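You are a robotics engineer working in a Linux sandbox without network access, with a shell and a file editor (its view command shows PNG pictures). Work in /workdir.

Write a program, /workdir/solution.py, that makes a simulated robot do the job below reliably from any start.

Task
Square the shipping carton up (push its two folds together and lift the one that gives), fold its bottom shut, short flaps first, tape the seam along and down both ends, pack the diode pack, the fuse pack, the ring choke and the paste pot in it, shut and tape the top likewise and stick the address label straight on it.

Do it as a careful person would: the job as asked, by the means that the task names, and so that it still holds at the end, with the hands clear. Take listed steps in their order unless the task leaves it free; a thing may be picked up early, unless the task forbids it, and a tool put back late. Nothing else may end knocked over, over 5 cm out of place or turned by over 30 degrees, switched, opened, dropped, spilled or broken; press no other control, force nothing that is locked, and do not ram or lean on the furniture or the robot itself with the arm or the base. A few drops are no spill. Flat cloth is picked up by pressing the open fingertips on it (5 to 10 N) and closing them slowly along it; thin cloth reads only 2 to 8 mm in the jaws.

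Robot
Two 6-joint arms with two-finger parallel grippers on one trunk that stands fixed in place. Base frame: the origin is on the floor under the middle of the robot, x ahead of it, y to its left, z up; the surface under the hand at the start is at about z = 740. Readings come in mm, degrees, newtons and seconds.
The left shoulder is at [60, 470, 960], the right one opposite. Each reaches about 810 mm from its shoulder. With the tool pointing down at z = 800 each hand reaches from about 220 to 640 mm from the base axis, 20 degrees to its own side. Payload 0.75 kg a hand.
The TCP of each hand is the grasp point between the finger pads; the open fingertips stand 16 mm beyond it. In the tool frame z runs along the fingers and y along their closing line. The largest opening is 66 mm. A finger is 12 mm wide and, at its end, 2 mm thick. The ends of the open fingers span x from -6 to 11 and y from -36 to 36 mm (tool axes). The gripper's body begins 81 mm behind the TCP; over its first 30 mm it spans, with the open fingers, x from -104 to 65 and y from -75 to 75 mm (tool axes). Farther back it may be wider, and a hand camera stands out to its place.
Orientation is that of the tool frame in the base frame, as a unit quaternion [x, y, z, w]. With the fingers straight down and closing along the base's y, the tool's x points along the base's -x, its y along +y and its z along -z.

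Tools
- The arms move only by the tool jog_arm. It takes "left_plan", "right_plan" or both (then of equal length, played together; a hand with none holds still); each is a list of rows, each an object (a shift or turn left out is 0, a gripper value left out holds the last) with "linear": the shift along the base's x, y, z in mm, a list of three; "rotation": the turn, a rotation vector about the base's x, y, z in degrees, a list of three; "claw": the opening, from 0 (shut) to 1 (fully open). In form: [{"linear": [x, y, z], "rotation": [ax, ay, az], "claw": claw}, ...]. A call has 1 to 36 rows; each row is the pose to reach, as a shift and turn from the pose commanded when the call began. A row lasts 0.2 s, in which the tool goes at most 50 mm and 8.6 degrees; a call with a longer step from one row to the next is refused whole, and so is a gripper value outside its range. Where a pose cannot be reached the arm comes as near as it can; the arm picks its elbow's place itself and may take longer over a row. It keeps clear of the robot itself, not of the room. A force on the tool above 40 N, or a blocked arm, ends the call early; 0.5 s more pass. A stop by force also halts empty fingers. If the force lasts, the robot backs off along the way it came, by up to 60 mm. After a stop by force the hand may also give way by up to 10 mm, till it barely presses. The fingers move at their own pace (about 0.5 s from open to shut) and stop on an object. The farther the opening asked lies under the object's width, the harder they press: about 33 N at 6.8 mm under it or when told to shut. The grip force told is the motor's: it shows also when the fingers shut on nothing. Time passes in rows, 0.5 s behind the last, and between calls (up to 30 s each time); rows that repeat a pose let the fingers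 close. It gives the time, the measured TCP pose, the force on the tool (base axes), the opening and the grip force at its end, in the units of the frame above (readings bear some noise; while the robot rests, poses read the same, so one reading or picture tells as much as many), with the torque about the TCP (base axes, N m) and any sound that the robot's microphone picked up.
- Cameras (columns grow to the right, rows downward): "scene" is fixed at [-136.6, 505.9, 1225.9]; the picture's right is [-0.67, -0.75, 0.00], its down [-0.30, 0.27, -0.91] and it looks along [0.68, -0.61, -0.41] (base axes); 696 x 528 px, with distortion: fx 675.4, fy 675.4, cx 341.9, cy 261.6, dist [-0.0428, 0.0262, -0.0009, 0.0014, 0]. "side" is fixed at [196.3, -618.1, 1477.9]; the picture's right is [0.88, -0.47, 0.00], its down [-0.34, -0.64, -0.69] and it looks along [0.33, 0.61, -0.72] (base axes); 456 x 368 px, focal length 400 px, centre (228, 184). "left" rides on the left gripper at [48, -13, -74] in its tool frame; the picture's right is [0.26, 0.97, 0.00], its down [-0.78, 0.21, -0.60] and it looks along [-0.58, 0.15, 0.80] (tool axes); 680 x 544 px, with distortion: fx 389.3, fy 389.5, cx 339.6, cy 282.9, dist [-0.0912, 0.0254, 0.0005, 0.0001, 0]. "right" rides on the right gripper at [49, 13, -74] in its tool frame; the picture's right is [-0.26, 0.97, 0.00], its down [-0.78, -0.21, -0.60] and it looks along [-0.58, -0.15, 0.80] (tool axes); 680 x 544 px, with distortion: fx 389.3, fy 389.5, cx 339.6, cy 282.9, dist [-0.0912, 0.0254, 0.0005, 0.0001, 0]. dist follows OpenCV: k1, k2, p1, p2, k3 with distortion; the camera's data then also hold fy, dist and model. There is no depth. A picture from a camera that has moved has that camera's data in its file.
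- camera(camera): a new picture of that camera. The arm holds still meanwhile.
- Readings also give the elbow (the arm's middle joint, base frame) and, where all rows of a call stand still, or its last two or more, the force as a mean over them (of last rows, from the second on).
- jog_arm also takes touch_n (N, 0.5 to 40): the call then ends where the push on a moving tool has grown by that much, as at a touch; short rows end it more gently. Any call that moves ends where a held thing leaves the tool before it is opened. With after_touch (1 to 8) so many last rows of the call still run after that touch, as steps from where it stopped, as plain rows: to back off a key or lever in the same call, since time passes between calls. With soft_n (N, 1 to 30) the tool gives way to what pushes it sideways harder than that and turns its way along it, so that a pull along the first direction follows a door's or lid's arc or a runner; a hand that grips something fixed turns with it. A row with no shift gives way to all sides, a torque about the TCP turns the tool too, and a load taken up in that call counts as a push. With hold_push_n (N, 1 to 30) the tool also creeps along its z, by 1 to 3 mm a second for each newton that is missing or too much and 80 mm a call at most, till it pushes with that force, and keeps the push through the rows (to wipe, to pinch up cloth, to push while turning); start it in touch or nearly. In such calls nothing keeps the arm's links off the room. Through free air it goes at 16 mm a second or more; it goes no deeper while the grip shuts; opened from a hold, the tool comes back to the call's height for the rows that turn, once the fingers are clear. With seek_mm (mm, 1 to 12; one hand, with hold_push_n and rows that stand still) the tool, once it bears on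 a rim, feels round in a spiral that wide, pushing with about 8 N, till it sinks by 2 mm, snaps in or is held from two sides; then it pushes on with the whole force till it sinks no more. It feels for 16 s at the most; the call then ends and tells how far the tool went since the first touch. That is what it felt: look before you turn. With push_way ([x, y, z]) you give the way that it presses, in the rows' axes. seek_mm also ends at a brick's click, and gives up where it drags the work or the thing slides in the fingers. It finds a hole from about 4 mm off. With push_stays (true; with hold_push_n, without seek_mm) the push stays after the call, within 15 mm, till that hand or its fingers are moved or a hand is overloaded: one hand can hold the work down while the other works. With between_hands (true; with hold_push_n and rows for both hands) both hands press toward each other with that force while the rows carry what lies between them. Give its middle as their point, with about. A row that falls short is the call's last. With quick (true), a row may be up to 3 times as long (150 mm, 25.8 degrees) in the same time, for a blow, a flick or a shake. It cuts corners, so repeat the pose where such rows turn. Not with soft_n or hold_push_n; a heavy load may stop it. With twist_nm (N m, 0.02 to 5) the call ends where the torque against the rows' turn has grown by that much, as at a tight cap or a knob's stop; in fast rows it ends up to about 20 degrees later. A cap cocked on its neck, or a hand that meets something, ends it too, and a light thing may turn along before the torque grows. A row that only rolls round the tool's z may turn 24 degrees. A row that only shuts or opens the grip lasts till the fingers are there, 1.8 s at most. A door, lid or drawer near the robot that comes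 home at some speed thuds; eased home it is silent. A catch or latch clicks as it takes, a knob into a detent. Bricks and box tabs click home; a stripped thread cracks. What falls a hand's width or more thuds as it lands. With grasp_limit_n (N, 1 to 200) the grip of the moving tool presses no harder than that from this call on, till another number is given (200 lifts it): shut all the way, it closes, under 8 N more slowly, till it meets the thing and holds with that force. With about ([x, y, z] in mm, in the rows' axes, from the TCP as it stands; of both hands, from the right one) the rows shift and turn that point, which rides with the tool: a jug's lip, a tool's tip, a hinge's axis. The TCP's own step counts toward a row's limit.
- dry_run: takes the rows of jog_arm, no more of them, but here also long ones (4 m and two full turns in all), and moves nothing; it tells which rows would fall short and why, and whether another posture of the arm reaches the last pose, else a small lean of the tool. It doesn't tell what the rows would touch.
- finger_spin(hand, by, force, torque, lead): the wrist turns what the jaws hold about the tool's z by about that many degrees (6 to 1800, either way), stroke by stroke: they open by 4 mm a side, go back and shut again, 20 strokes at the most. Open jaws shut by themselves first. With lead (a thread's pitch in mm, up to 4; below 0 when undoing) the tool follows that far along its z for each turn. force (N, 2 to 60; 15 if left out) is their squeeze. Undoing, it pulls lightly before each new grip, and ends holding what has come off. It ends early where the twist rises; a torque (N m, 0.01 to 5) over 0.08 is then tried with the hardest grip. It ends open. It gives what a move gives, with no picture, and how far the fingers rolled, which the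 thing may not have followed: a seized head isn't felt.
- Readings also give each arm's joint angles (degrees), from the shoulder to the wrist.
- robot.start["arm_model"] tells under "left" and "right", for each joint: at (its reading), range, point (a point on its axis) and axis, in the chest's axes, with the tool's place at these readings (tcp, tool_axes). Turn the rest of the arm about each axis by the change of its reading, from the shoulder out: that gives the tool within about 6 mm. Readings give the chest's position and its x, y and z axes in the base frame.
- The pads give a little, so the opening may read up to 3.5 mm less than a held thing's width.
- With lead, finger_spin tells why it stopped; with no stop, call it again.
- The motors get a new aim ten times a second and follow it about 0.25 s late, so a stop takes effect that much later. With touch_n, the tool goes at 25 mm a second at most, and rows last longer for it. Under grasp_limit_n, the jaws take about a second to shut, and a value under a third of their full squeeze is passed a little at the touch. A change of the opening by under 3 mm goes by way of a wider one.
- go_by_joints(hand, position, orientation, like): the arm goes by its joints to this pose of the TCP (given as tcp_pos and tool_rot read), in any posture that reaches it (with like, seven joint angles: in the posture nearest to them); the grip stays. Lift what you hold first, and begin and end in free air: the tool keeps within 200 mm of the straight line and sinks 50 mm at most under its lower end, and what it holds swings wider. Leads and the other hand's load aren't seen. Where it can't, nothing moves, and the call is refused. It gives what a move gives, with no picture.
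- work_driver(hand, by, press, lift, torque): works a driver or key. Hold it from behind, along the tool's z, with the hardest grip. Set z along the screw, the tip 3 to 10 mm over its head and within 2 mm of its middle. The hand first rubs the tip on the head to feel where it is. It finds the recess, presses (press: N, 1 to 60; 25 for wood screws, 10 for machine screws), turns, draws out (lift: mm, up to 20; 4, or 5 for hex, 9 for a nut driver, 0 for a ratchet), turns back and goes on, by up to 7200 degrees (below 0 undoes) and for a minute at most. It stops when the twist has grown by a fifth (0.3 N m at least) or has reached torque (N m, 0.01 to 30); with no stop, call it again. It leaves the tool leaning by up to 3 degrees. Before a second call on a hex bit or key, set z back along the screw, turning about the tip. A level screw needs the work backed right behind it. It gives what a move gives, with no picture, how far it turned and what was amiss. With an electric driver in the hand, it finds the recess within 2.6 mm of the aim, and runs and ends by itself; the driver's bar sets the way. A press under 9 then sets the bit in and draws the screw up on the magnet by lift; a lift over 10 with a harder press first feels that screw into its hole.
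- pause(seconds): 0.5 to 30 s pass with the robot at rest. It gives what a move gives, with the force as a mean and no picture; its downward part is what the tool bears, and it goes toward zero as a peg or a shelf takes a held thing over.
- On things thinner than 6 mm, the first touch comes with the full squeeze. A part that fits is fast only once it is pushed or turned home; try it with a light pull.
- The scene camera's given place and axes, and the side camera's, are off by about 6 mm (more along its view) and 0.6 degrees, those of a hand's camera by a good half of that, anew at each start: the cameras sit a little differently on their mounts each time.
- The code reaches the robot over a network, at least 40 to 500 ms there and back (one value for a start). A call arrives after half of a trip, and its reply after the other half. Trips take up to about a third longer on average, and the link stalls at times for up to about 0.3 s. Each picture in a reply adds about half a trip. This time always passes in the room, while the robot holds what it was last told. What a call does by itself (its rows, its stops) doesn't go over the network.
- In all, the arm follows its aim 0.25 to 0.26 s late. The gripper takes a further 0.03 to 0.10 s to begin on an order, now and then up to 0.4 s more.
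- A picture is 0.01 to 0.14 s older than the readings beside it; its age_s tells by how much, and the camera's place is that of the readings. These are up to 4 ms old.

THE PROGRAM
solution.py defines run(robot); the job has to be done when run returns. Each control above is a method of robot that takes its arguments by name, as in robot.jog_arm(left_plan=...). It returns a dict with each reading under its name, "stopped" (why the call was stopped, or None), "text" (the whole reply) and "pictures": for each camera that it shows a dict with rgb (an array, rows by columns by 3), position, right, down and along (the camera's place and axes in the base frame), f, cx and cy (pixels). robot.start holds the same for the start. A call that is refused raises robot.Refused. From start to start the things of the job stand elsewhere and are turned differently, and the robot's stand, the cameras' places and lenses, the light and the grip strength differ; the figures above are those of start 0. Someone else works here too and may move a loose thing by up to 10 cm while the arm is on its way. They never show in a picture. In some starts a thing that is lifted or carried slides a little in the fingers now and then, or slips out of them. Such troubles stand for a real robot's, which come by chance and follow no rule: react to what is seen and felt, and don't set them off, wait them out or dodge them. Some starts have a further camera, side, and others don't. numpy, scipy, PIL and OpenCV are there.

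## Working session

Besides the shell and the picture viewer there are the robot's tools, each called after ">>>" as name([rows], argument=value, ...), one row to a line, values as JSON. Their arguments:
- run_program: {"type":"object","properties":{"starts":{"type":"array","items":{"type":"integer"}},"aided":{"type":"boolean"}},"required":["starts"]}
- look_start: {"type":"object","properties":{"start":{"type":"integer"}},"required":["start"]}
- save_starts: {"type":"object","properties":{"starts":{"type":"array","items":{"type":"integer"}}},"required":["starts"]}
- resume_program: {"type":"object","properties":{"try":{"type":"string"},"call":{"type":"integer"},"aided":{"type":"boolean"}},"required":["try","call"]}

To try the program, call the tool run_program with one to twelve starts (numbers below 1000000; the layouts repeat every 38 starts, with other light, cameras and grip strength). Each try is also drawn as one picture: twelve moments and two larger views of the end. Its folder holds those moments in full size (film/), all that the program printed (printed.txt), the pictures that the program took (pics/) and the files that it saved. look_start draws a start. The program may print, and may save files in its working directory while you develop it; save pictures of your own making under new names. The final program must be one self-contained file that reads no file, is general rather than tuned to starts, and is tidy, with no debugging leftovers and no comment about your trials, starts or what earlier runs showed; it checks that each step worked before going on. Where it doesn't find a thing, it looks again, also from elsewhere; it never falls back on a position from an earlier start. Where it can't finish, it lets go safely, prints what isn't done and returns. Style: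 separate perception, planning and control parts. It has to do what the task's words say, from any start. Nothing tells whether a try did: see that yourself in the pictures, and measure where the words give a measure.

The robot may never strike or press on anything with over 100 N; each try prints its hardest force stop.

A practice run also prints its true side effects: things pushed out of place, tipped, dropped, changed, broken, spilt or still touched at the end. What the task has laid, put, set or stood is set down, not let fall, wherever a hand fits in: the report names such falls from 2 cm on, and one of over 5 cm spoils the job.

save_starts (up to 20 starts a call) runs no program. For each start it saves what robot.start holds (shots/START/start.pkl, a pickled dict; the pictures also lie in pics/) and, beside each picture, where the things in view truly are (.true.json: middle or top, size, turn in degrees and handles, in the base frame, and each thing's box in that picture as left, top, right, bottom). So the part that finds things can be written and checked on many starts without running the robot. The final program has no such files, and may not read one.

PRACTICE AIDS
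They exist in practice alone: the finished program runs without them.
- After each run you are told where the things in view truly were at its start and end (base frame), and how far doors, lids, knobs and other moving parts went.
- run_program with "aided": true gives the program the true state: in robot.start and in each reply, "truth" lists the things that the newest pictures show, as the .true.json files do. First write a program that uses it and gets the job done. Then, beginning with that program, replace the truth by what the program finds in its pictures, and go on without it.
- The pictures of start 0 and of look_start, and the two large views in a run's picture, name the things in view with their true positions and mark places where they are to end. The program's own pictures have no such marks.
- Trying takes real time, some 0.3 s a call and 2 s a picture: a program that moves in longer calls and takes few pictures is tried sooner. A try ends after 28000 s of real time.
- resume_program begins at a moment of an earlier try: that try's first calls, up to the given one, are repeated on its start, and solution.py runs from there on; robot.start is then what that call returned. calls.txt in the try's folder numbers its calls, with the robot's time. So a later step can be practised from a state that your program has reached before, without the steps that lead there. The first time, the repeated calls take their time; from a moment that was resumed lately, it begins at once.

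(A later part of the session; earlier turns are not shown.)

```bash
cd /workdir && wc -l prog/*.py && ls
```

```text
   211 prog/a_geometry.py
   256 prog/b_models.py
   410 prog/c_perception.py
   168 prog/d_planning.py
   658 prog/d_stages.py
   241 prog/e_control.py
   772 prog/f_job.py
  2716 total
ba1.py
ba2.py
ba3.py
ba4.py
build.py
cr.py
dev.py
dry.py
ed.py
fake.py
g1.py
g2.py
g3.py
g4.py
g5.py
g6.py
hull.py
o.sh
off.py
pics
prog
runs
shots
show.py
sn.py
solution.py
src
start0
sv.py
t.sh
tmp
tools.py
```

```bash
cd /workdir && cat prog/f_job.py
```

```text
from e_control import *


# ======================================================================================
# The job. Every step looks, plans, acts and checks, and can be begun again from any state.
# ======================================================================================

REST = (20, -20, 120, 0, 70, 20)
CALIBRATION_POSTURES = {
    'left': ((50, 34, 76, -86, 25, -122), (51, 32, 71, -15, 49, 25), (66, 44, 76, -100, 72, -11), (56, 43, 68, -72, 40, 74),
             (51, 16, 82, 14, 26, 121), (29, -32, 134, 48, 27, 21), (80, 1, 135, -90, 63, 12)),
    'right': ((64, 37, 84, -82, 68, -112), (47, 29, 73, -55, 62, -12), (58, 42, 69, -65, 51, 120), (35, 25, 72, 10, 63, 24),
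              (-6, 2, 111, 73, 48, 64), (44, -35, 154, -77, 22, 5), (65, -29, 144, -107, 35, -111))}
VIEWPOINTS = ((0, 1), (35, 0.9), (-35, 1.25), (10, 1.6), (60, 1.1))    # swing round the thing, and share of the distance
GOOD_FIT, TRIES = 0.5, 5
NO_PUSH = wrench()


class Moved(Trouble):
    """A thing is no longer where it was seen."""


class Eyes:
    """Takes the cameras to the things and keeps the scene up to date."""

    def __init__(self, rig, scene):
        self.rig, self.scene = rig, scene
        self.other_states = ()

    def look(self, hand, point, swing=0, elevation=52, distance=340, steady=False):
        """A list with one view of the point, or an empty one if the camera cannot get there."""
        rig = self.rig
        plan = plan_look(self.scene, hand, rig[hand].mount, rig[OTHER[hand]].balls(), point,
                         toward_shoulder(hand, point) + swing, elevation, distance, steady)
        if plan.score < 0 or rig[hand].held:
            return []
        rig.travel(hand, plan.tools[hand](), FULL_GAP, hold=2)
        return [rig.picture(hand)]

    def find(self, name, near, hands, reach=130, swing=180, rise=0, distance=340, wanted=2, views=()):
        """The frame of a rigid thing, and the views that showed it."""
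        views = list(views)
        for (side, far), hand in zip(VIEWPOINTS, itertools.cycle(hands)):
            views += self.look(hand, apply(near, LOOKS[name].centre), side, 66, distance * far)
            frame, quality = locate(views[-2:], name, near, reach, swing, rise)
            if quality > LOOKS[name].good_fit:
                if len(views) >= wanted:
                    return frame, views
                near = frame
        raise Trouble(f'the {name} was not found')

    def confirm(self, hand, name, frame):
        """Looks once more from where the hand stands, just before it takes the thing."""
        found, quality = locate([self.rig.picture(hand)], name, frame, 0)
        if quality < 0.6 * LOOKS[name].good_fit or np.linalg.norm(apply(found, LOOKS[name].centre) - apply(frame, LOOKS[name].centre)) > 9:
            raise Moved(f'the {name} is not where it was seen')

    def see_carton(self, hands=HANDS, flaps=()):
        """Finds the carton anew; returns the views."""
        scene = self.scene
        for swing, far in VIEWPOINTS[:4]:
            views = [view for hand in hands for view in self.look(hand, scene.carton.middle, swing, 52, 420 * far)]
            fits = [locate_carton(views, state, flaps) for state in (scene.carton, *self.other_states)]
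            carton, quality = max(fits, key=lambda found: found[1])
            if quality > GOOD_FIT:
                scene.carton, self.other_states = carton, ()
                return views
        raise Trouble('the carton was not found')

    def see_inside(self, name):
        """Whether a look from above shows the good in the carton."""
        carton = self.scene.carton
        views = self.look('right', carton.middle, 0, 90, 280, steady=True)
        plane = [(x, y, GOODS[name][2] - SHORT_HINGE) for x in range(-96, 97, 4) for y in range(-66, 67, 4)]
        return bool(views) and share_of(views, LOOKS[name].colour, apply(carton.frame, plane)) > 0.015

    def confirm_carton(self, *hands):
        if any(disagreement(self.rig.picture(hand), self.scene.carton, self.scene.edge) > 0.1 for hand in hands):
            raise Moved('the carton is not where it was seen')


class Job:
    def __init__(self, robot):
        self.scene = Scene()
        self.rig = Rig(robot, self.scene)
        self.eyes = Eyes(self.rig, self.scene)
        self.tries = 0
        self.wary = True
        self.gun_home = None
        self.taped = self.label_laid = False

    def stages(self):
        def closing(end):
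            return [(f'folding the short {end} flaps', self.fold_short_flaps),
                    (f'folding the long {end} flaps', self.fold_long_flaps), (f'taping the {end}', self.tape)]

        return [('calibrating the cameras', self.calibrate), ('finding the things', self.survey),
                ('opening the carton', self.open_carton), ('squaring the carton', self.overbend),
                ('standing the carton up', self.stand_up), *closing('bottom'), ('turning the carton over', self.turn_over),
                *((f'packing the {name}', functools.partial(self.pack, name)) for name in GOODS),
                *closing('top'), ('sticking the label on', self.stick_label)]

    def attempt(self, stage):
        """Does a step; after trouble the hands are drawn back, the carton is found anew and it is tried again."""
        self.tries, surprises = 0, 0
        for attempt in itertools.count():
            self.wary = surprises < 2
            try:
                if attempt:
                    self.recover()
                return stage()
            except Moved as trouble:
                print(trouble)
                surprises += 1
            except (Trouble, self.rig.robot.Refused) as trouble:
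                print(trouble)
                self.tries += 1
                if self.tries >= TRIES:
                    raise Trouble(trouble) from trouble

    # ---- Common moves

    def rest(self, *hands):
        for hand in hands:
            self.rig.travel(hand, REST)

    def approach(self, poses, gaps, back=STANDOFF, check=True):
        """Brings the hands along their fingers to poses by the carton, after a last look at it."""
        for hand, tool in poses.items():
            self.rig.travel(hand, backed(tool, back), gaps[hand], hold=1)
        if check and self.wary:
            self.eyes.confirm_carton(*poses)
        self.rig.move(step=15, hold=1, **poses)
        self.rig.settle(*poses)

    def leave(self, *hands, back=STANDOFF):
        self.rig.move(step=15, pushes=dict.fromkeys(hands, NO_PUSH), **{hand: backed(self.rig[hand].goal, back) for hand in hands})

    def withdraw(self):
        """Frees the hands from whatever they touch. The gun is put back while the left hand still holds the carton."""
        rig = self.rig
        for hand in HANDS[::-1]:
            arm = rig[hand]
            if arm.held and not holds(arm):
                self.scene.lose(arm.held[0], arm.tool @ inverse(arm.held[1]))
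                arm.release()
            arm.ease()
            if not arm.held:
                rig.stay(3, gaps={hand: min(arm.gap + 14, FULL_GAP) if arm.gap > arm.opening + 1 else arm.opening})
            for _ in range(4):
                goal = plan_retreat(self.scene, hand, arm.goal, arm.opening, arm.load, rig[OTHER[hand]].balls())
                if goal is None:
                    break
                rig.move(step=12, **{hand: goal})
            if arm.held and arm.held[0] == 'gun':
                self.return_gun()

    def recover(self):
        self.withdraw()
        carton = self.scene.carton
        if carton is not None and self.scene.gun is not None:
            self.eyes.see_carton(flaps=(2, 3) if carton.standing else ())

    def give_up(self):
        """Sets down what the hands hold and takes them away."""
        self.withdraw()
        for hand in HANDS:
            if self.rig[hand].held:
                self.set_aside(hand)
        self.rest(*HANDS)

    # ---- Getting to know the room

    def calibrate(self):
        rig, views = self.rig, {hand: [] for hand in HANDS}
        self.rest('right')
        for hand in HANDS:
            for posture in CALIBRATION_POSTURES[hand]:
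                rig.travel(hand, posture + rig.rng.uniform(-1, 1, 6) * (3, 0, 0, 6, 6, 12) * (self.tries > 0), hold=3)
                views[hand].append(rig.picture(hand))
            self.rest(hand)
        found, spots, doubt = calibrate(views['left'] + views['right'])
        if doubt > 0.6:
            raise Trouble('the pictures do not agree')
        self.scene.card = find_card(spots, self.scene.table)
        for hand in HANDS:
            rig[hand].recalibrate(*found[hand], table_tint(views[hand]))

    def find_feeder(self, near, reach):
        scene = self.scene
        scene.label, views = self.eyes.find('label', near, ('left',), reach, 50, 3, 300)
        scene.feeder = scene.label @ pose(None, (26, 0, -FEEDER_SIZE[2]))
        return views

    def survey(self):
        scene, eyes = self.scene, self.eyes
        views = self.find_feeder(flat_pose(350, 130, scene.table + FEEDER_SIZE[2], 0), 200)
        scene.table = scene.feeder[2, 3]
        scene.tray, over_tray = eyes.find('tray', flat_pose(575, 190, scene.table, 0), ('left',), 170)
        for name in GOODS:
            near = shifted(scene.tray, TRAY_FLOOR * Z)
            frame, quality = locate(over_tray, name, near, 95)
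            scene.goods[name] = frame if quality > LOOKS[name].good_fit else eyes.find(name, near, ('left',), 110, distance=260)[0]
        middle, over_carton = eyes.find('flat carton', flat_pose(460, -160, scene.table, -90), HANDS, 180, distance=420)
        gun, over_gun = eyes.find('gun', flat_pose(625, -540, scene.table + GUN_HALF, 0), ('right',), 180, 40, distance=400)
        scene.edge = find_edge(views + over_carton + over_gun, scene.table)
        scene.carton, scene.gun = flat_carton(giving_way(over_carton, middle)), gun

    # ---- Moving the carton

    def bring(self, scores, seeds):
        """Moves the carton until it stands where scores(scene, carton) are good."""
        scene = self.scene
        for moving in (3, 6, 9, 12, 12, 12):
            start = scene.carton
            score, goal = best_place(start, seeds, lambda there: itertools.chain(scores(scene, there), reaching_scores(scene, start, there)), moving)
            if score < 0:
                raise Trouble('there is no room for the carton')
            if goal is start:
                return start
            self.drag(goal) if start.skew < 45 else self.draw(goal) if start.pinchable else self.carry(goal)
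            self.eyes.see_carton()
            seeds = [(*goal.middle[:2], yaw_of(goal.frame))]
        raise Trouble('the carton does not go where it is led')

    def drag(self, goal):
        """Slides the flat carton toward the goal: with both hands, or without a turn with the right one alone."""
        rig, scene = self.rig, self.scene
        _, way = best_slide(scene, scene.carton, goal)
        straight = slides(scene.carton, scene.carton.moved(goal.middle - scene.carton.middle, 0))[0]
        for way, hands in [(way[:count], HANDS) for count in (7, 5, 3)] + [(straight[:count], ('right',)) for count in (7, 5, 3)]:
            plan = plan_drag(scene, way, hands)
            if min(plan.score, passage(scene, way)) > 0:
                break
        else:
            raise Trouble('the flat carton is out of reach')
        self.approach({hand: shifted(tool, 12 * Z) for hand, tool in plan.poses(way[0]).items()}, dict.fromkeys(hands, 0))
        rig.move(step=5, hold=2, pushes=dict.fromkeys(hands, -11 * Z), **plan.poses(way[0]))
        for before, after in itertools.pairwise(way[::2]):
            goals = plan.poses(after)
            rig.stay(2, pushes={hand: 5 * unit((goals[hand] - plan.tools[hand](before))[:3, 3] + 1e-6 * Z) - 11 * Z for hand in hands})
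            rig.move(step=8, hold=1, **goals)
        scene.carton = way[-1]
        rig.move(step=6, pushes=dict.fromkeys(hands, NO_PUSH), **{hand: shifted(rig[hand].tool, 12 * Z) for hand in hands})
        self.leave(*hands)

    def draw(self, goal):
        """Leads the open carton by one of its flaps."""
        rig, scene = self.rig, self.scene
        start = scene.carton
        _, way = best_way(scene, start, goal)
        plan = plan_pinch(scene, way)
        if plan.score < 0:
            raise Trouble('no hand can lead the carton there')
        (hand, tool), = plan.tools.items()
        self.rest(OTHER[hand])
        self.approach(plan.poses(start), {hand: 30})
        rig.stay(4, gaps={hand: 0})
        if rig[hand].gap < 0.8:
            rig.stay(2, gaps={hand: 30})
            raise Trouble('the fingers missed the flap')
        self.eyes.other_states = (start, goal)
        rig.move(step=14, turning=4, **{hand: [shifted(tool(carton), 2 * Z) for carton in way]})
        rig.move(hold=2, **{hand: tool(goal)})
        scene.carton = goal
        rig.stay(3, gaps={hand: 26})
        self.leave(hand)

    def carry(self, goal):
        """Takes the carton between both hands to the goal."""
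        rig, scene = self.rig, self.scene
        start = scene.carton
        plan, way = plan_carry(scene, start, goal), carry_way(scene, start, goal)
        if plan.score < 0:
            raise Trouble('the hands cannot carry the carton there')
        grip, *_ = squeeze_frame(start, goal)

        def squeeze(carton):
            across = (carton.frame @ grip)[:3, 0]
            return {hand: -SIDE[hand] * 7 * across for hand in HANDS}

        self.approach(plan.poses(start, 20), dict.fromkeys(HANDS, 0), 30)
        rig.move(step=8, **plan.poses(start, 0))
        rig.stay(4, pushes=squeeze(start))
        self.eyes.other_states = (start, goal)
        for part in (way[1:6], way[6:10], way[10:-1]):
            rig.move(step=12, pushes=squeeze(part[-1]), **plan.ways([(carton, 0) for carton in part]))
            scene.carton = min((start, goal), key=lambda state: apart(state.frame, part[-1].frame)[1])
        rig.move(step=4, hold=2, **plan.poses(goal.at(shifted(goal.frame, -2 * Z)), 0))
        scene.carton = goal
        rig.move(step=6, pushes=dict.fromkeys(HANDS, NO_PUSH), **plan.poses(goal, 20))
        self.leave(*HANDS, back=30)

    # ---- Squaring up

    def open_carton(self):
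        rig, scene = self.rig, self.scene
        if scene.carton.skew > 12:
            return
        scene.carton = replace(scene.carton, skew=FLAT)
        carton = self.bring(squaring_scores, grid((400, 450, 500), (-90, -150, -210, -270), (-90, -70, -110)))
        plan, along = plan_opening(scene, carton), carton.footing()[:3, 0]
        self.approach({hand: shifted(tool, Z * (scene.table + 6 - lowest(tool))) for hand, tool in plan.poses(FLAT, 12).items()},
                      dict.fromkeys(HANDS, 0), 30)
        rig.feel_down(*HANDS)
        level = {hand: lowest(rig[hand].tool) - scene.table for hand in HANDS}
        level['right'] += (0, 1.2, -1, 2, 0)[self.tries]

        def poses(skew, out):
< truncated lines 310-456 >
...g, self.scene, self.rig['right']
        scene.gun, _ = self.eyes.find('gun', scene.gun, ('right',), swing=180 if self.gun_home is not None else 40, distance=330, wanted=1)
        plan = plan_raising(scene, scene.gun)
        if plan.score < 0:
            raise Trouble('the gun cannot be raised where it lies')
        raised = plan.tools['right']
        rig.travel('right', backed(raised(0, 0, SHALLOW_GRIP), 80), 48, hold=2)
        if self.wary:
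            self.eyes.confirm('right', 'gun', scene.gun)
        rig.move(step=15, hold=1, right=raised(0, 0, SHALLOW_GRIP))
        rig.settle('right')
        self.gun_home = scene.gun if self.gun_home is None else self.gun_home
        self.close('right', 'gun', SHALLOW_GRIP)
        for shares, force in ((np.arange(1, 7) / 16, 2), (np.arange(7, 17) / 16, 3)):
            rig.move(pushes={'right': force * Z}, right=[raised(share, 0, SHALLOW_GRIP) for share in shares])
        rig.move(hold=2, pushes={'right': Z}, right=raised(1, BALANCED[0], SHALLOW_GRIP))
        for tilts in (BALANCED, BALANCED[::-1], BALANCED):
            rig.stay(3, gaps={'right': 33}, pushes={'right': NO_PUSH})
            rig.move(step=4, hold=2, right=[raised(1, tilt, DEEP_GRIP) for tilt in tilts])
            self.close('right', 'gun', DEEP_GRIP)
            if arm.gap < 19.5:
                break
        else:
            arm.hold('gun', shifted(SHALLOW_GRIP, -8 * Z))
            raise Trouble('the handle does not go deep into the jaws')
        hanging = shifted(raised(1, 5, DEEP_GRIP), 45 * Z)
        rig.move(step=12, pushes={'right': gun_wrench(hanging, 0 * Z)}, right=hanging)
        self.check_hold(arm)

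    def return_gun(self):
        rig, scene, arm = self.rig, self.scene, self.rig['right']
        raised, grip = plan_raising(scene, self.gun_home).tools['right'], arm.held[1]
        over = shifted(raised(1, 0, grip), 45 * Z)
        if arm.goal[2, 3] > over[2, 3] - 20:
            rig.move(right=gun_way(scene, arm.goal, over, arm.load))
        last = (SHALLOW_GRIP - grip)[2, 3] / 340
        upright = min(1, np.degrees(np.arcsin(-(arm.goal @ inverse(grip))[2, 0].clip(-1, 0))) / 88)
        for shares, force in ((np.linspace(upright, upright * 0.4, 10), 4), (np.linspace(upright * 0.4, last, 7), 1.5)):
            rig.move(step=15, pushes={'right': force * Z}, right=[raised(share, 0, grip) for share in shares])
        rig.stay(4, gaps={'right': 46}, pushes={'right': NO_PUSH})
        arm.release()
        scene.gun = self.gun_home
        self.leave('right', back=80)
        scene.gun, _ = self.eyes.find('gun', scene.gun, ('right',), distance=330, wanted=1)
        distance, angle = apart(scene.gun, self.gun_home)
        if distance > 35 or angle > 20:
            raise Trouble('the gun is not back in its place')
        self.gun_home = None

    def press_top(self, spot, gap, force):
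        """The left hand comes down on the long flaps and keeps them shut."""
        self.rig.travel('left', shifted(spot, 30 * Z), gap, hold=1)
        self.rig.move(step=6, hold=3, pushes={'left': -force * Z}, left=spot)
        self.check_shut('left')

    def check_shut(self, hand):
        if lowest(self.rig[hand].tool) > self.scene.carton.top + 9:
            raise Trouble('the long flaps do not lie flat')

    def shut_seam(self):
        """The right hand shuts the long flaps, and the left one takes them over."""
        rig, scene, carton = self.rig, self.scene, self.scene.carton
        spot = plan_pressing(scene, carton, plan_taping(scene, carton), False).tools['left']()
        right = plan_shutting(scene, carton, spot).tools['right']
        self.rest('left')
        rig.travel('right', right(70), FULL_GAP, hold=1)
        if self.wary:
            self.eyes.confirm_carton('right')
        rig.settle('right')
        rig.move(step=6, hold=3, pushes={'right': -20 * Z}, right=right(0))
        self.check_shut('right')
        scene.carton = replace(carton, up=SHUT)
        self.press_top(spot, FULL_GAP, 22)
        rig.move(step=10, pushes={'right': NO_PUSH}, right=[right(0), right(70)])

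    def roll_tape(self):
        rig, scene, arm = self.rig, self.scene, self.rig['right']
        carton = scene.carton
        taping, ahead = plan_taping(scene, carton), seam_frame(carton)[:3, 0]
        gun = taping.tools['right']

        def roll(force, *stations, step=5, hold=0):
            rig.move(step, 3, hold, pushes={'right': gun_wrench(gun(*stations[-1]), force)}, right=[gun(*station) for station in stations])
            self.check_hold(arm)

        def press(way, *station):
            """Returns the push that makes the roller bear on an end wall hard enough for the tape."""
            push = 5.0
            for _ in range(5):
                roll(push * way, station, step=3, hold=2)
                lack = 6.4 - roller_force(arm.tool, arm.moment, way)
                if lack < 0.5:
                    break
                push += min(lack, 3)
            return push * way

        def lay(force, station):
            """Rolls on to the station; tells whether the tape was heard to unwind."""
            heard = len(rig.heard)
            roll(force, station, step=4)
            if 'snap' in rig.heard:
                raise Trouble('the tape tore')
            return 'rip' in rig.heard[heard:]

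        def lay_top(*spots):
            for along, share in spots:
                if not lay(-12 * Z, (along, 13, share)):
                    roll(-16 * Z, (along, 13, share), hold=2)

        rig.move(right=gun_way(scene, arm.goal, gun(-140, -35, 0, 110), arm.load))
        roll(0 * Z, (-135, -35, 0), step=20, hold=1)
        rig.settle('right')
        rig.heard = ''
        if not lay(press(ahead, -116, -35, 0), (-116, 4, 0)):
            raise Trouble('the tape does not take on the far end')
        roll(0 * Z, (-112, 26, 0), step=3)
        roll(0 * Z, (-92, 24, 0), step=3)
        roll(-12 * Z, (-92, 13, 0), step=3, hold=1)
        lay_top((-50, 0), (-5, 0))
        rig.move(step=10, pushes={'left': NO_PUSH}, left=[rig['left'].goal] + [shifted(rig['left'].goal, 50 * Z + 10 * ahead)])
        self.press_top(plan_pressing(scene, carton, taping, True).tools['left'](), 0, 20)
        lay_top((45, 0.05), (94, 0.1))
        roll(0 * Z, (100, 23, 0.1), step=3)
        roll(0 * Z, (118, 22, 1), (131, 9, 1), (131, -12, 1), step=6)
        if not lay(press(-ahead, 116, -12, 1), (116, -46, 1)):
            raise Trouble('the tape does not take on the near end')
        roll(-2 * ahead, (116, -46, 0.3))
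        roll(0 * Z, (150, -30, 0.3), (170, 60, 0.1), step=15)

    def tape(self):
        rig, scene = self.rig, self.scene
        if not self.taped:
            self.fold_long_flaps()
            self.bring(taping_scores, grid((370, 420), (-70, -120, -170), (0,)))
            self.shut_seam()
            self.eyes.see_carton(('right',))
            self.fetch_gun()
            self.roll_tape()
            self.taped = True
            self.leave('left', back=60)
        elif self.gun_home is not None:
            self.fetch_gun()
        if rig['right'].held:
            self.return_gun()
        views = self.eyes.see_carton(flaps=(2, 3))
        if min(scene.carton.up[2:]) < 75 or share_of(views, tape_colour, apply(seam_frame(scene.carton), np.outer(np.linspace(-90, 90, 40), X))) < 0.7:
            self.taped = False
            raise Trouble('the seam is not taped shut')
        scene.carton = replace(scene.carton, up=SHUT)

    # ---- Packing

    def close(self, hand, name, grip):
        """Shuts the jaws on a thing, which from then on rides with the hand."""
        arm = self.rig[hand]
        self.rig.stay(5, gaps={hand: 0})
        arm.hold(name, grip)
        if not holds(arm):
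            arm.release()
            self.rig.stay(3, gaps={hand: FULL_GAP})
            raise Trouble(f'the fingers missed the {name}')
        self.scene.take(name)

    @staticmethod
    def check_hold(arm):
        if not holds(arm):
            raise Trouble(f'the {arm.held[0]} slipped from the fingers')

    def find_good(self, hand, name):
        """Looks for the good where it was, on the tray or on the bench."""
        scene = self.scene
        frame, _ = self.eyes.find(name, scene.goods[name], (hand,), 125, distance=240, wanted=1)
        if abs(scene.floor_at(frame[:3, 3]) - frame[2, 3]) > 2:
            frame[2, 3] = scene.floor_at(frame[:3, 3])
            frame, _ = self.eyes.find(name, frame, (hand,), 30, distance=240, wanted=1)
        scene.goods[name] = frame

    def take(self, hand, name, grips):
        rig, scene = self.rig, self.scene
        plan, grip = plan_taking(scene, hand, name, scene.goods[name], grips)
        if plan.score < 0:
            raise Trouble(f'the {name} is out of reach')
        tool = plan.tools[hand]
        rig.travel(hand, backed(tool(0), 55), taking_gap(name), hold=2)
        if self.wary:
            self.eyes.confirm(hand, name, scene.goods[name])
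        rig.settle(hand)
        rig.move(step=10, hold=1, **{hand: tool(0)})
        rig.settle(hand)
        self.close(hand, name, grip)
        rig.move(step=12, **{hand: tool(50)})
        self.check_hold(rig[hand])

    def set_aside(self, hand):
        """Sets the held thing down where both hands can reach it."""
        rig, scene, arm = self.rig, self.scene, self.rig[hand]
        name, grip = arm.held
        plan = plan_handover(scene, name, [(0, grip)], hand)
        if plan.score < 0:
            raise Trouble(f'there is no room to set the {name} down')
        tool = plan.tools[hand]
        rig.travel(hand, tool(50))
        rig.move(step=8, hold=2, **{hand: tool(-2)})
        self.check_hold(arm)
        rig.stay(4, gaps={hand: taking_gap(name)})
        arm.release()
        scene.lose(name, tool(0) @ inverse(grip))
        self.leave(hand, back=55)

    def fetch_good(self, name):
        """Gets the good into the right hand, by way of the left one if it lies too far off."""
        rig, scene, grips = self.rig, self.scene, [(0, packing_grip(name))]
        if not rig['left'].held:
            self.bring(functools.partial(packing_scores, names=list(scene.goods)), grid((400, 460, 520), (-220, -280, -340), (0, -45, -90)))
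            if plan_taking(scene, 'right', name, scene.goods[name], grips)[0].score < 0:
                self.rest('right')
                self.find_good('left', name)
                self.take('left', name, handover_grips(scene, name))
        if rig['left'].held:
            self.set_aside('left')
        self.rest('left')
        self.find_good('right', name)
        self.take('right', name, grips)

    def put_in(self, name):
        rig, arm = self.rig, self.rig['right']
        plan = plan_placing(self.scene, self.scene.carton, name)
        if plan.score < 0:
            self.set_aside('right')
            raise Trouble('the hand cannot reach into the carton')
        tool = plan.tools['right']
        rig.travel('right', tool(170), hold=2)
        if self.wary:
            self.eyes.confirm_carton('right')
        rig.settle('right')
        rig.move(step=12, hold=1, right=tool(36))
        rig.move(step=6, turning=3, hold=2, right=[tool(16), tool(0)])
        self.check_hold(arm)
        rig.stay(4, gaps={'right': GOODS[name][1] + 7})
        arm.release()
        rig.move(step=12, turning=4, right=[tool(16), tool(36), tool(170)])

    def pack(self, name):
        rig, scene = self.rig, self.scene
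        if name in scene.goods and scene.carton.covers(scene.goods[name][:3, 3]):
            scene.take(name)
        if name in scene.goods or rig['left'].held:
            self.fetch_good(name)
        if rig['right'].held:
            self.put_in(name)
        self.eyes.see_carton(('right',))
        if not self.eyes.see_inside(name):
            raise Trouble(f'the {name} is not in the carton')

    # ---- Labelling

    def peel_label(self):
        rig, scene = self.rig, self.scene
        self.find_feeder(scene.label, 120)
        plan = plan_peeling(scene)
        if plan.score < 0:
            raise Trouble('the label is out of reach')
        tool = plan.tools['left']()
        rig.travel('left', backed(tool, 45), 26, hold=2)
        if self.wary:
            self.eyes.confirm('left', 'label', scene.label)
        rig.move(step=6, hold=1, left=tool)
        rig.settle('left')
        self.close('left', 'label', inverse(scene.label) @ tool)
        rig.move(step=10, left=[shifted(tool, 20 * Z - 5 * scene.feeder[:3, 0]), shifted(tool, 80 * Z), shifted(tool, 170 * Z)])

    def stick_label(self):
        rig, scene = self.rig, self.scene
        if not self.label_laid:
            if not rig['left'].held:
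                self.bring(labelling_scores, grid((380, 430, 480), (-70, -130, -190), (0, -25, -50)))
                self.rest('right')
                self.peel_label()
            plan = plan_laying(scene, scene.carton)
            lay, dab = (lambda *station: plan.tools['left'](station, None)), (lambda *spot: plan.tools['right'](None, spot))
            rig.travel('right', dab(70, -70, 60), 0, hold=1)
            rig.move(left=[shifted(lay(-40, 110, 40), 50 * Z), lay(-20, 110, 40)])
            if self.wary:
                self.eyes.confirm_carton('right')
            rig.settle('left')
            rig.move(step=5, hold=2, left=[lay(*station) for station in ((-12, 76, 40), (-22, 58, 38), (-34, 35, 36), (-41, 15, 35), (-42, 7, 35))])
            rig.move(step=10, right=[dab(40, 0, 30), dab(40, 0, 1)])
            rig.stay(4, pushes={'right': -8 * Z})
            rig.stay(4, gaps={'left': 10})
            rig['left'].release()
            self.label_laid = True
            rig.move(step=4, left=lay(-75, 14, 35))
            rig.move(left=lay(-110, 70, 35))
            for last, spot in itertools.pairwise(((40, 0), (0, 0), (-44, 0), (-44, 25), (-44, -25), (0, -25), (44, -25), (44, 25), (0, 25))):
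                rig.move(step=12, pushes={'right': NO_PUSH}, right=dab(*last, 14))
                rig.move(step=12, right=[dab(*spot, 14), dab(*spot, 2)])
                rig.move(hold=2, pushes={'right': -6 * Z}, right=dab(*spot, 0))
            rig.move(step=12, pushes={'right': NO_PUSH}, right=dab(*spot, 60))
        views = self.eyes.see_carton()
        found, quality = locate(views, 'label', label_place(scene.carton), 60, 40)
        if quality < GOOD_FIT or abs(wrap(yaw_of(found) - yaw_of(scene.carton.frame), 180)) > 10:
            raise Trouble('the label does not sit straight on the carton')
        self.rest(*HANDS)


def run(robot):
    job = Job(robot)
    stages = job.stages()
    for index, (name, stage) in enumerate(stages):
        try:
            job.attempt(stage)
        except Trouble:
            print('Not done:', ', '.join(name for name, _ in stages[index:]))
            with contextlib.suppress(Trouble, robot.Refused):
                job.give_up()
            return
    print('The carton is packed, taped and labelled.')
```

```bash
cd /workdir && sed -n 305,460p prog/f_job.py
```

```text
        rig.feel_down(*HANDS)
        level = {hand: lowest(rig[hand].tool) - scene.table for hand in HANDS}
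        level['right'] += (0, 1.2, -1, 2, 0)[self.tries]

        def poses(skew, out):
            return {hand: shifted(tool, Z * (level[hand] - (hand == 'left'))) for hand, tool in plan.poses(skew, out).items()}

        def pushes(force):
            return {'left': 0.75 * force * along, 'right': -force * along}

        def span():
            return np.linalg.norm(apply(rig['left'].tool, FINGERTIP) - apply(rig['right'].tool, FINGERTIP))

        force = (17, 17, 19, 19, 15)[self.tries]
        rig.move(step=4, hold=1, **poses(FLAT, 9))
        rig.settle('right', within=0.8)
        rig.move(step=4, hold=1, **poses(FLAT, 0))
        rig.stay(8, pushes=pushes(force))
        flat_span = span()
        for skew in (10, 25):
            rig.move(step=5, hold=1, **poses(skew, 0))
        if span() > flat_span - 3.5:
            rig.move(step=8, **poses(FLAT, 0))
            rig.move(step=4, pushes=pushes(0), **poses(FLAT, 12))
            raise Trouble('the fold did not give')
        for skew, share in ((35, 0.85), (45, 0.68), (55, 0.45), (60, 0.35)):
            rig.move(step=8, pushes=pushes(share * force), **poses(skew, 0))
        rig.move(step=12, pushes=pushes(0), **{hand: [poses(45, 2)[hand], poses(20, 20)[hand]] for hand in HANDS})
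        scene.table += (level['left'] + level['right']) / 2
        scene.carton = replace(carton, skew=21).on(scene.table)
        self.leave(*HANDS, back=30)
        self.eyes.see_carton()
        if scene.carton.skew <= 12:
            raise Trouble('the carton fell flat again')

    def overbend(self):
        """Bends the walls past the square, so that they spring back to it."""
        rig, scene = self.rig, self.scene
        self.open_carton()
        carton = scene.carton
        if carton.skew < 85:
            plan = plan_overbend(scene, carton)
            if plan.score < -14:
                raise Trouble('the hands cannot reach the opened carton')
            footing, wall = carton.footing(), plan.tools['right']
            first = max(10, carton.skew - 12)
            pin = plan.tools['left'](first, 165, BOARD)
            self.approach({'left': shifted(pin, 5 * Z), 'right': wall(first, 165, BOARD)}, dict.fromkeys(HANDS, 0), 35)
            rig.move(step=6, hold=1, pushes={'left': -14 * Z}, left=pin, right=wall(first, 150, BOARD))
            arc = [(angle, 133, max(BOARD, 20 - (angle - first - 10) / 3)) for angle in np.arange(first + 15, 136, 5)]
            rig.move(step=12, right=[wall(*station) for station in arc])
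            rig.move(step=6, pushes={'right': -3 * footing[:3, :3] @ unit(X + Z)}, right=wall(141, 133, BOARD))
            rig.wait(16)
            rig.move(step=12, pushes={'right': NO_PUSH}, right=[wall(angle, 133, BOARD) for angle in range(130, 70, -10)] + [wall(60, 150, 30)])
            scene.carton = replace(carton, skew=90)
            self.leave(*HANDS)
            self.eyes.see_carton()
        if scene.carton.skew < 85:
            raise Trouble('the carton is not square yet')

    def stand_up(self):
        scene = self.scene
        if scene.carton.lying:
            self.overbend()
            start = scene.carton
            _, goal = best_place(stood_up(scene, start, 430), grid((380, 430, 480), (-60, -120, -180), (-90, -70)),
                                 lambda there: itertools.chain(short_flap_scores(scene, there), reaching_scores(scene, start, there)), 0)
            self.draw(goal)
            self.eyes.see_carton()
        if not scene.carton.standing:
            raise Trouble('the carton does not stand on its flaps')

    def turn_over(self):
        """Two quarter turns, end over end."""
        scene = self.scene
        for _ in range(3):
            if scene.carton.frame[2, 2] < -0.5:
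                scene.carton = Carton(scene.carton.frame @ pose(rot_y(180)), up=UPRIGHT, down=SHUT)
                self.taped = False
            if scene.carton.up == UPRIGHT:
                return
            self.carry(plan_tumble(scene, scene.carton))
            self.eyes.see_carton()
        raise Trouble('the carton did not turn over')

    # ---- Folding

    def fold_short_flaps(self):
        rig, scene = self.rig, self.scene
        carton = self.bring(short_flap_scores, grid((380, 430, 480), (-60, -120, -180), (-90, -70, -110)))
        plan = plan_short_flaps(scene, carton)
        self.approach(plan.poses(0, 20), dict.fromkeys(HANDS, 0))
        rig.move(step=6, **plan.poses(0, 0))
        for first, last, force in ((0, 30, 2), (30, 60, 3), (60, 90, 4), (90, 120, 4), (120, 142.5, 4)):
            rig.move(pushes={hand: -force * carton.flap(SHORT_FLAP[hand], last)[:3, 0] for hand in HANDS},
                     **plan.ways([(angle, 0) for angle in np.arange(first + 7.5, last + 1, 7.5)]))
        rig.wait(12)
        rig.move(pushes=dict.fromkeys(HANDS, NO_PUSH), **plan.ways([(angle, 0) for angle in np.arange(135, 59, -7.5)]))
        scene.carton = replace(carton.skewed(90), up=(73, 73, 0, 0))
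        self.leave(*HANDS, back=60)
        self.eyes.see_carton(flaps=(0, 1))
        if min(scene.carton.up[:2]) < 50:
            raise Trouble('a short flap sprang back')
        scene.carton = replace(scene.carton, up=(73, 73, 0, 0))

    def fold_long_flap(self, hand, tool, forces, bracing):
        """Folds the hand's long flap flat, while the other hand bears down with the force bracing."""
        rig, carton, first = self.rig, self.scene.carton, 0
        rig.move(step=6, **{hand: tool(0)})
        for last, force in forces:
            normal = carton.flap(LONG_FLAP[hand], last)[:3, 0]
            rig.move(pushes={hand: -force * normal, OTHER[hand]: force * normal * (1, 1, 0) - bracing * Z},
                     **{hand: [tool(angle) for angle in np.arange(first + 7.5, last + 1, 7.5)], OTHER[hand]: rig[OTHER[hand]].goal})
            first = last
        rig.stay(3, pushes={hand: -14 * Z})
        if lowest(rig[hand].tool) > carton.top + 12:
            raise Trouble('a long flap does not go down')

    def fold_long_flaps(self):
        rig, scene = self.rig, self.scene
        if min(scene.carton.up[2:]) < 32:
            carton = self.bring(long_flap_scores, grid((370, 420, 470), (-70, -120, -170), (0, -20, 20)))
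            first = plan_first_long_flap(scene, carton)
            spread, fold = first.tools['right'], first.tools['left']
            rig.travel('right', spread(0, 0, 130), 46)
            self.approach({'left': fold(0, 20, 0)}, {'left': 0})
            rig.move(step=12, hold=1, right=spread(0, 0, 47))
            rig.settle('right')
            rig.stay(3, gaps={'right': 53})
            rig.move(step=3, pushes={'right': -7 * Z}, right=spread(0, 0, 37))
            rig.move(step=3, gaps={'right': 48}, pushes={'right': -4 * Z}, right=spread(0, 0, 22))
            self.fold_long_flap('left', lambda angle: fold(angle, 0, 0), ((30, 3), (60, 4), (97.5, 8)), 3)
            scene.carton = replace(carton, up=(90, 90, 90, 0))
            rig.stay(3, gaps={'right': 30}, pushes={'right': NO_PUSH})
            rig.move(right=spread(0, 0, 140))
            second = plan_second_long_flap(scene, carton, rig['left'].goal).tools['right']
            self.approach({'right': second(0, 20)}, {'right': 0}, check=False)
            self.fold_long_flap('right', lambda angle: second(angle, 0), ((15, 2), (30, 3), (60, 4), (97.5, 8)), 14)
            rig.wait(12)
            back = np.arange(90, 40, -7.5)
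            rig.move(pushes=dict.fromkeys(HANDS, NO_PUSH), left=[fold(angle, 0, 0) for angle in back], right=[second(angle, 0) for angle in back])
            scene.carton = replace(carton, up=(88, 88, 52, 52))
            self.leave(*HANDS, back=60)
            self.eyes.see_carton(flaps=(2, 3))
        if min(scene.carton.up[2:]) < 32:
            raise Trouble('a long flap sprang back')

    # ---- Taping

    def fetch_gun(self):
        """Raises the gun, stands it on its roller to take its handle deeper into the jaws, and lifts it."""
        rig, scene, arm = self.rig, self.scene, self.rig['right']
        scene.gun, _ = self.eyes.find('gun', scene.gun, ('right',), swing=180 if self.gun_home is not None else 40, distance=330, wanted=1)
        plan = plan_raising(scene, scene.gun)
        if plan.score < 0:
            raise Trouble('the gun cannot be raised where it lies')
```

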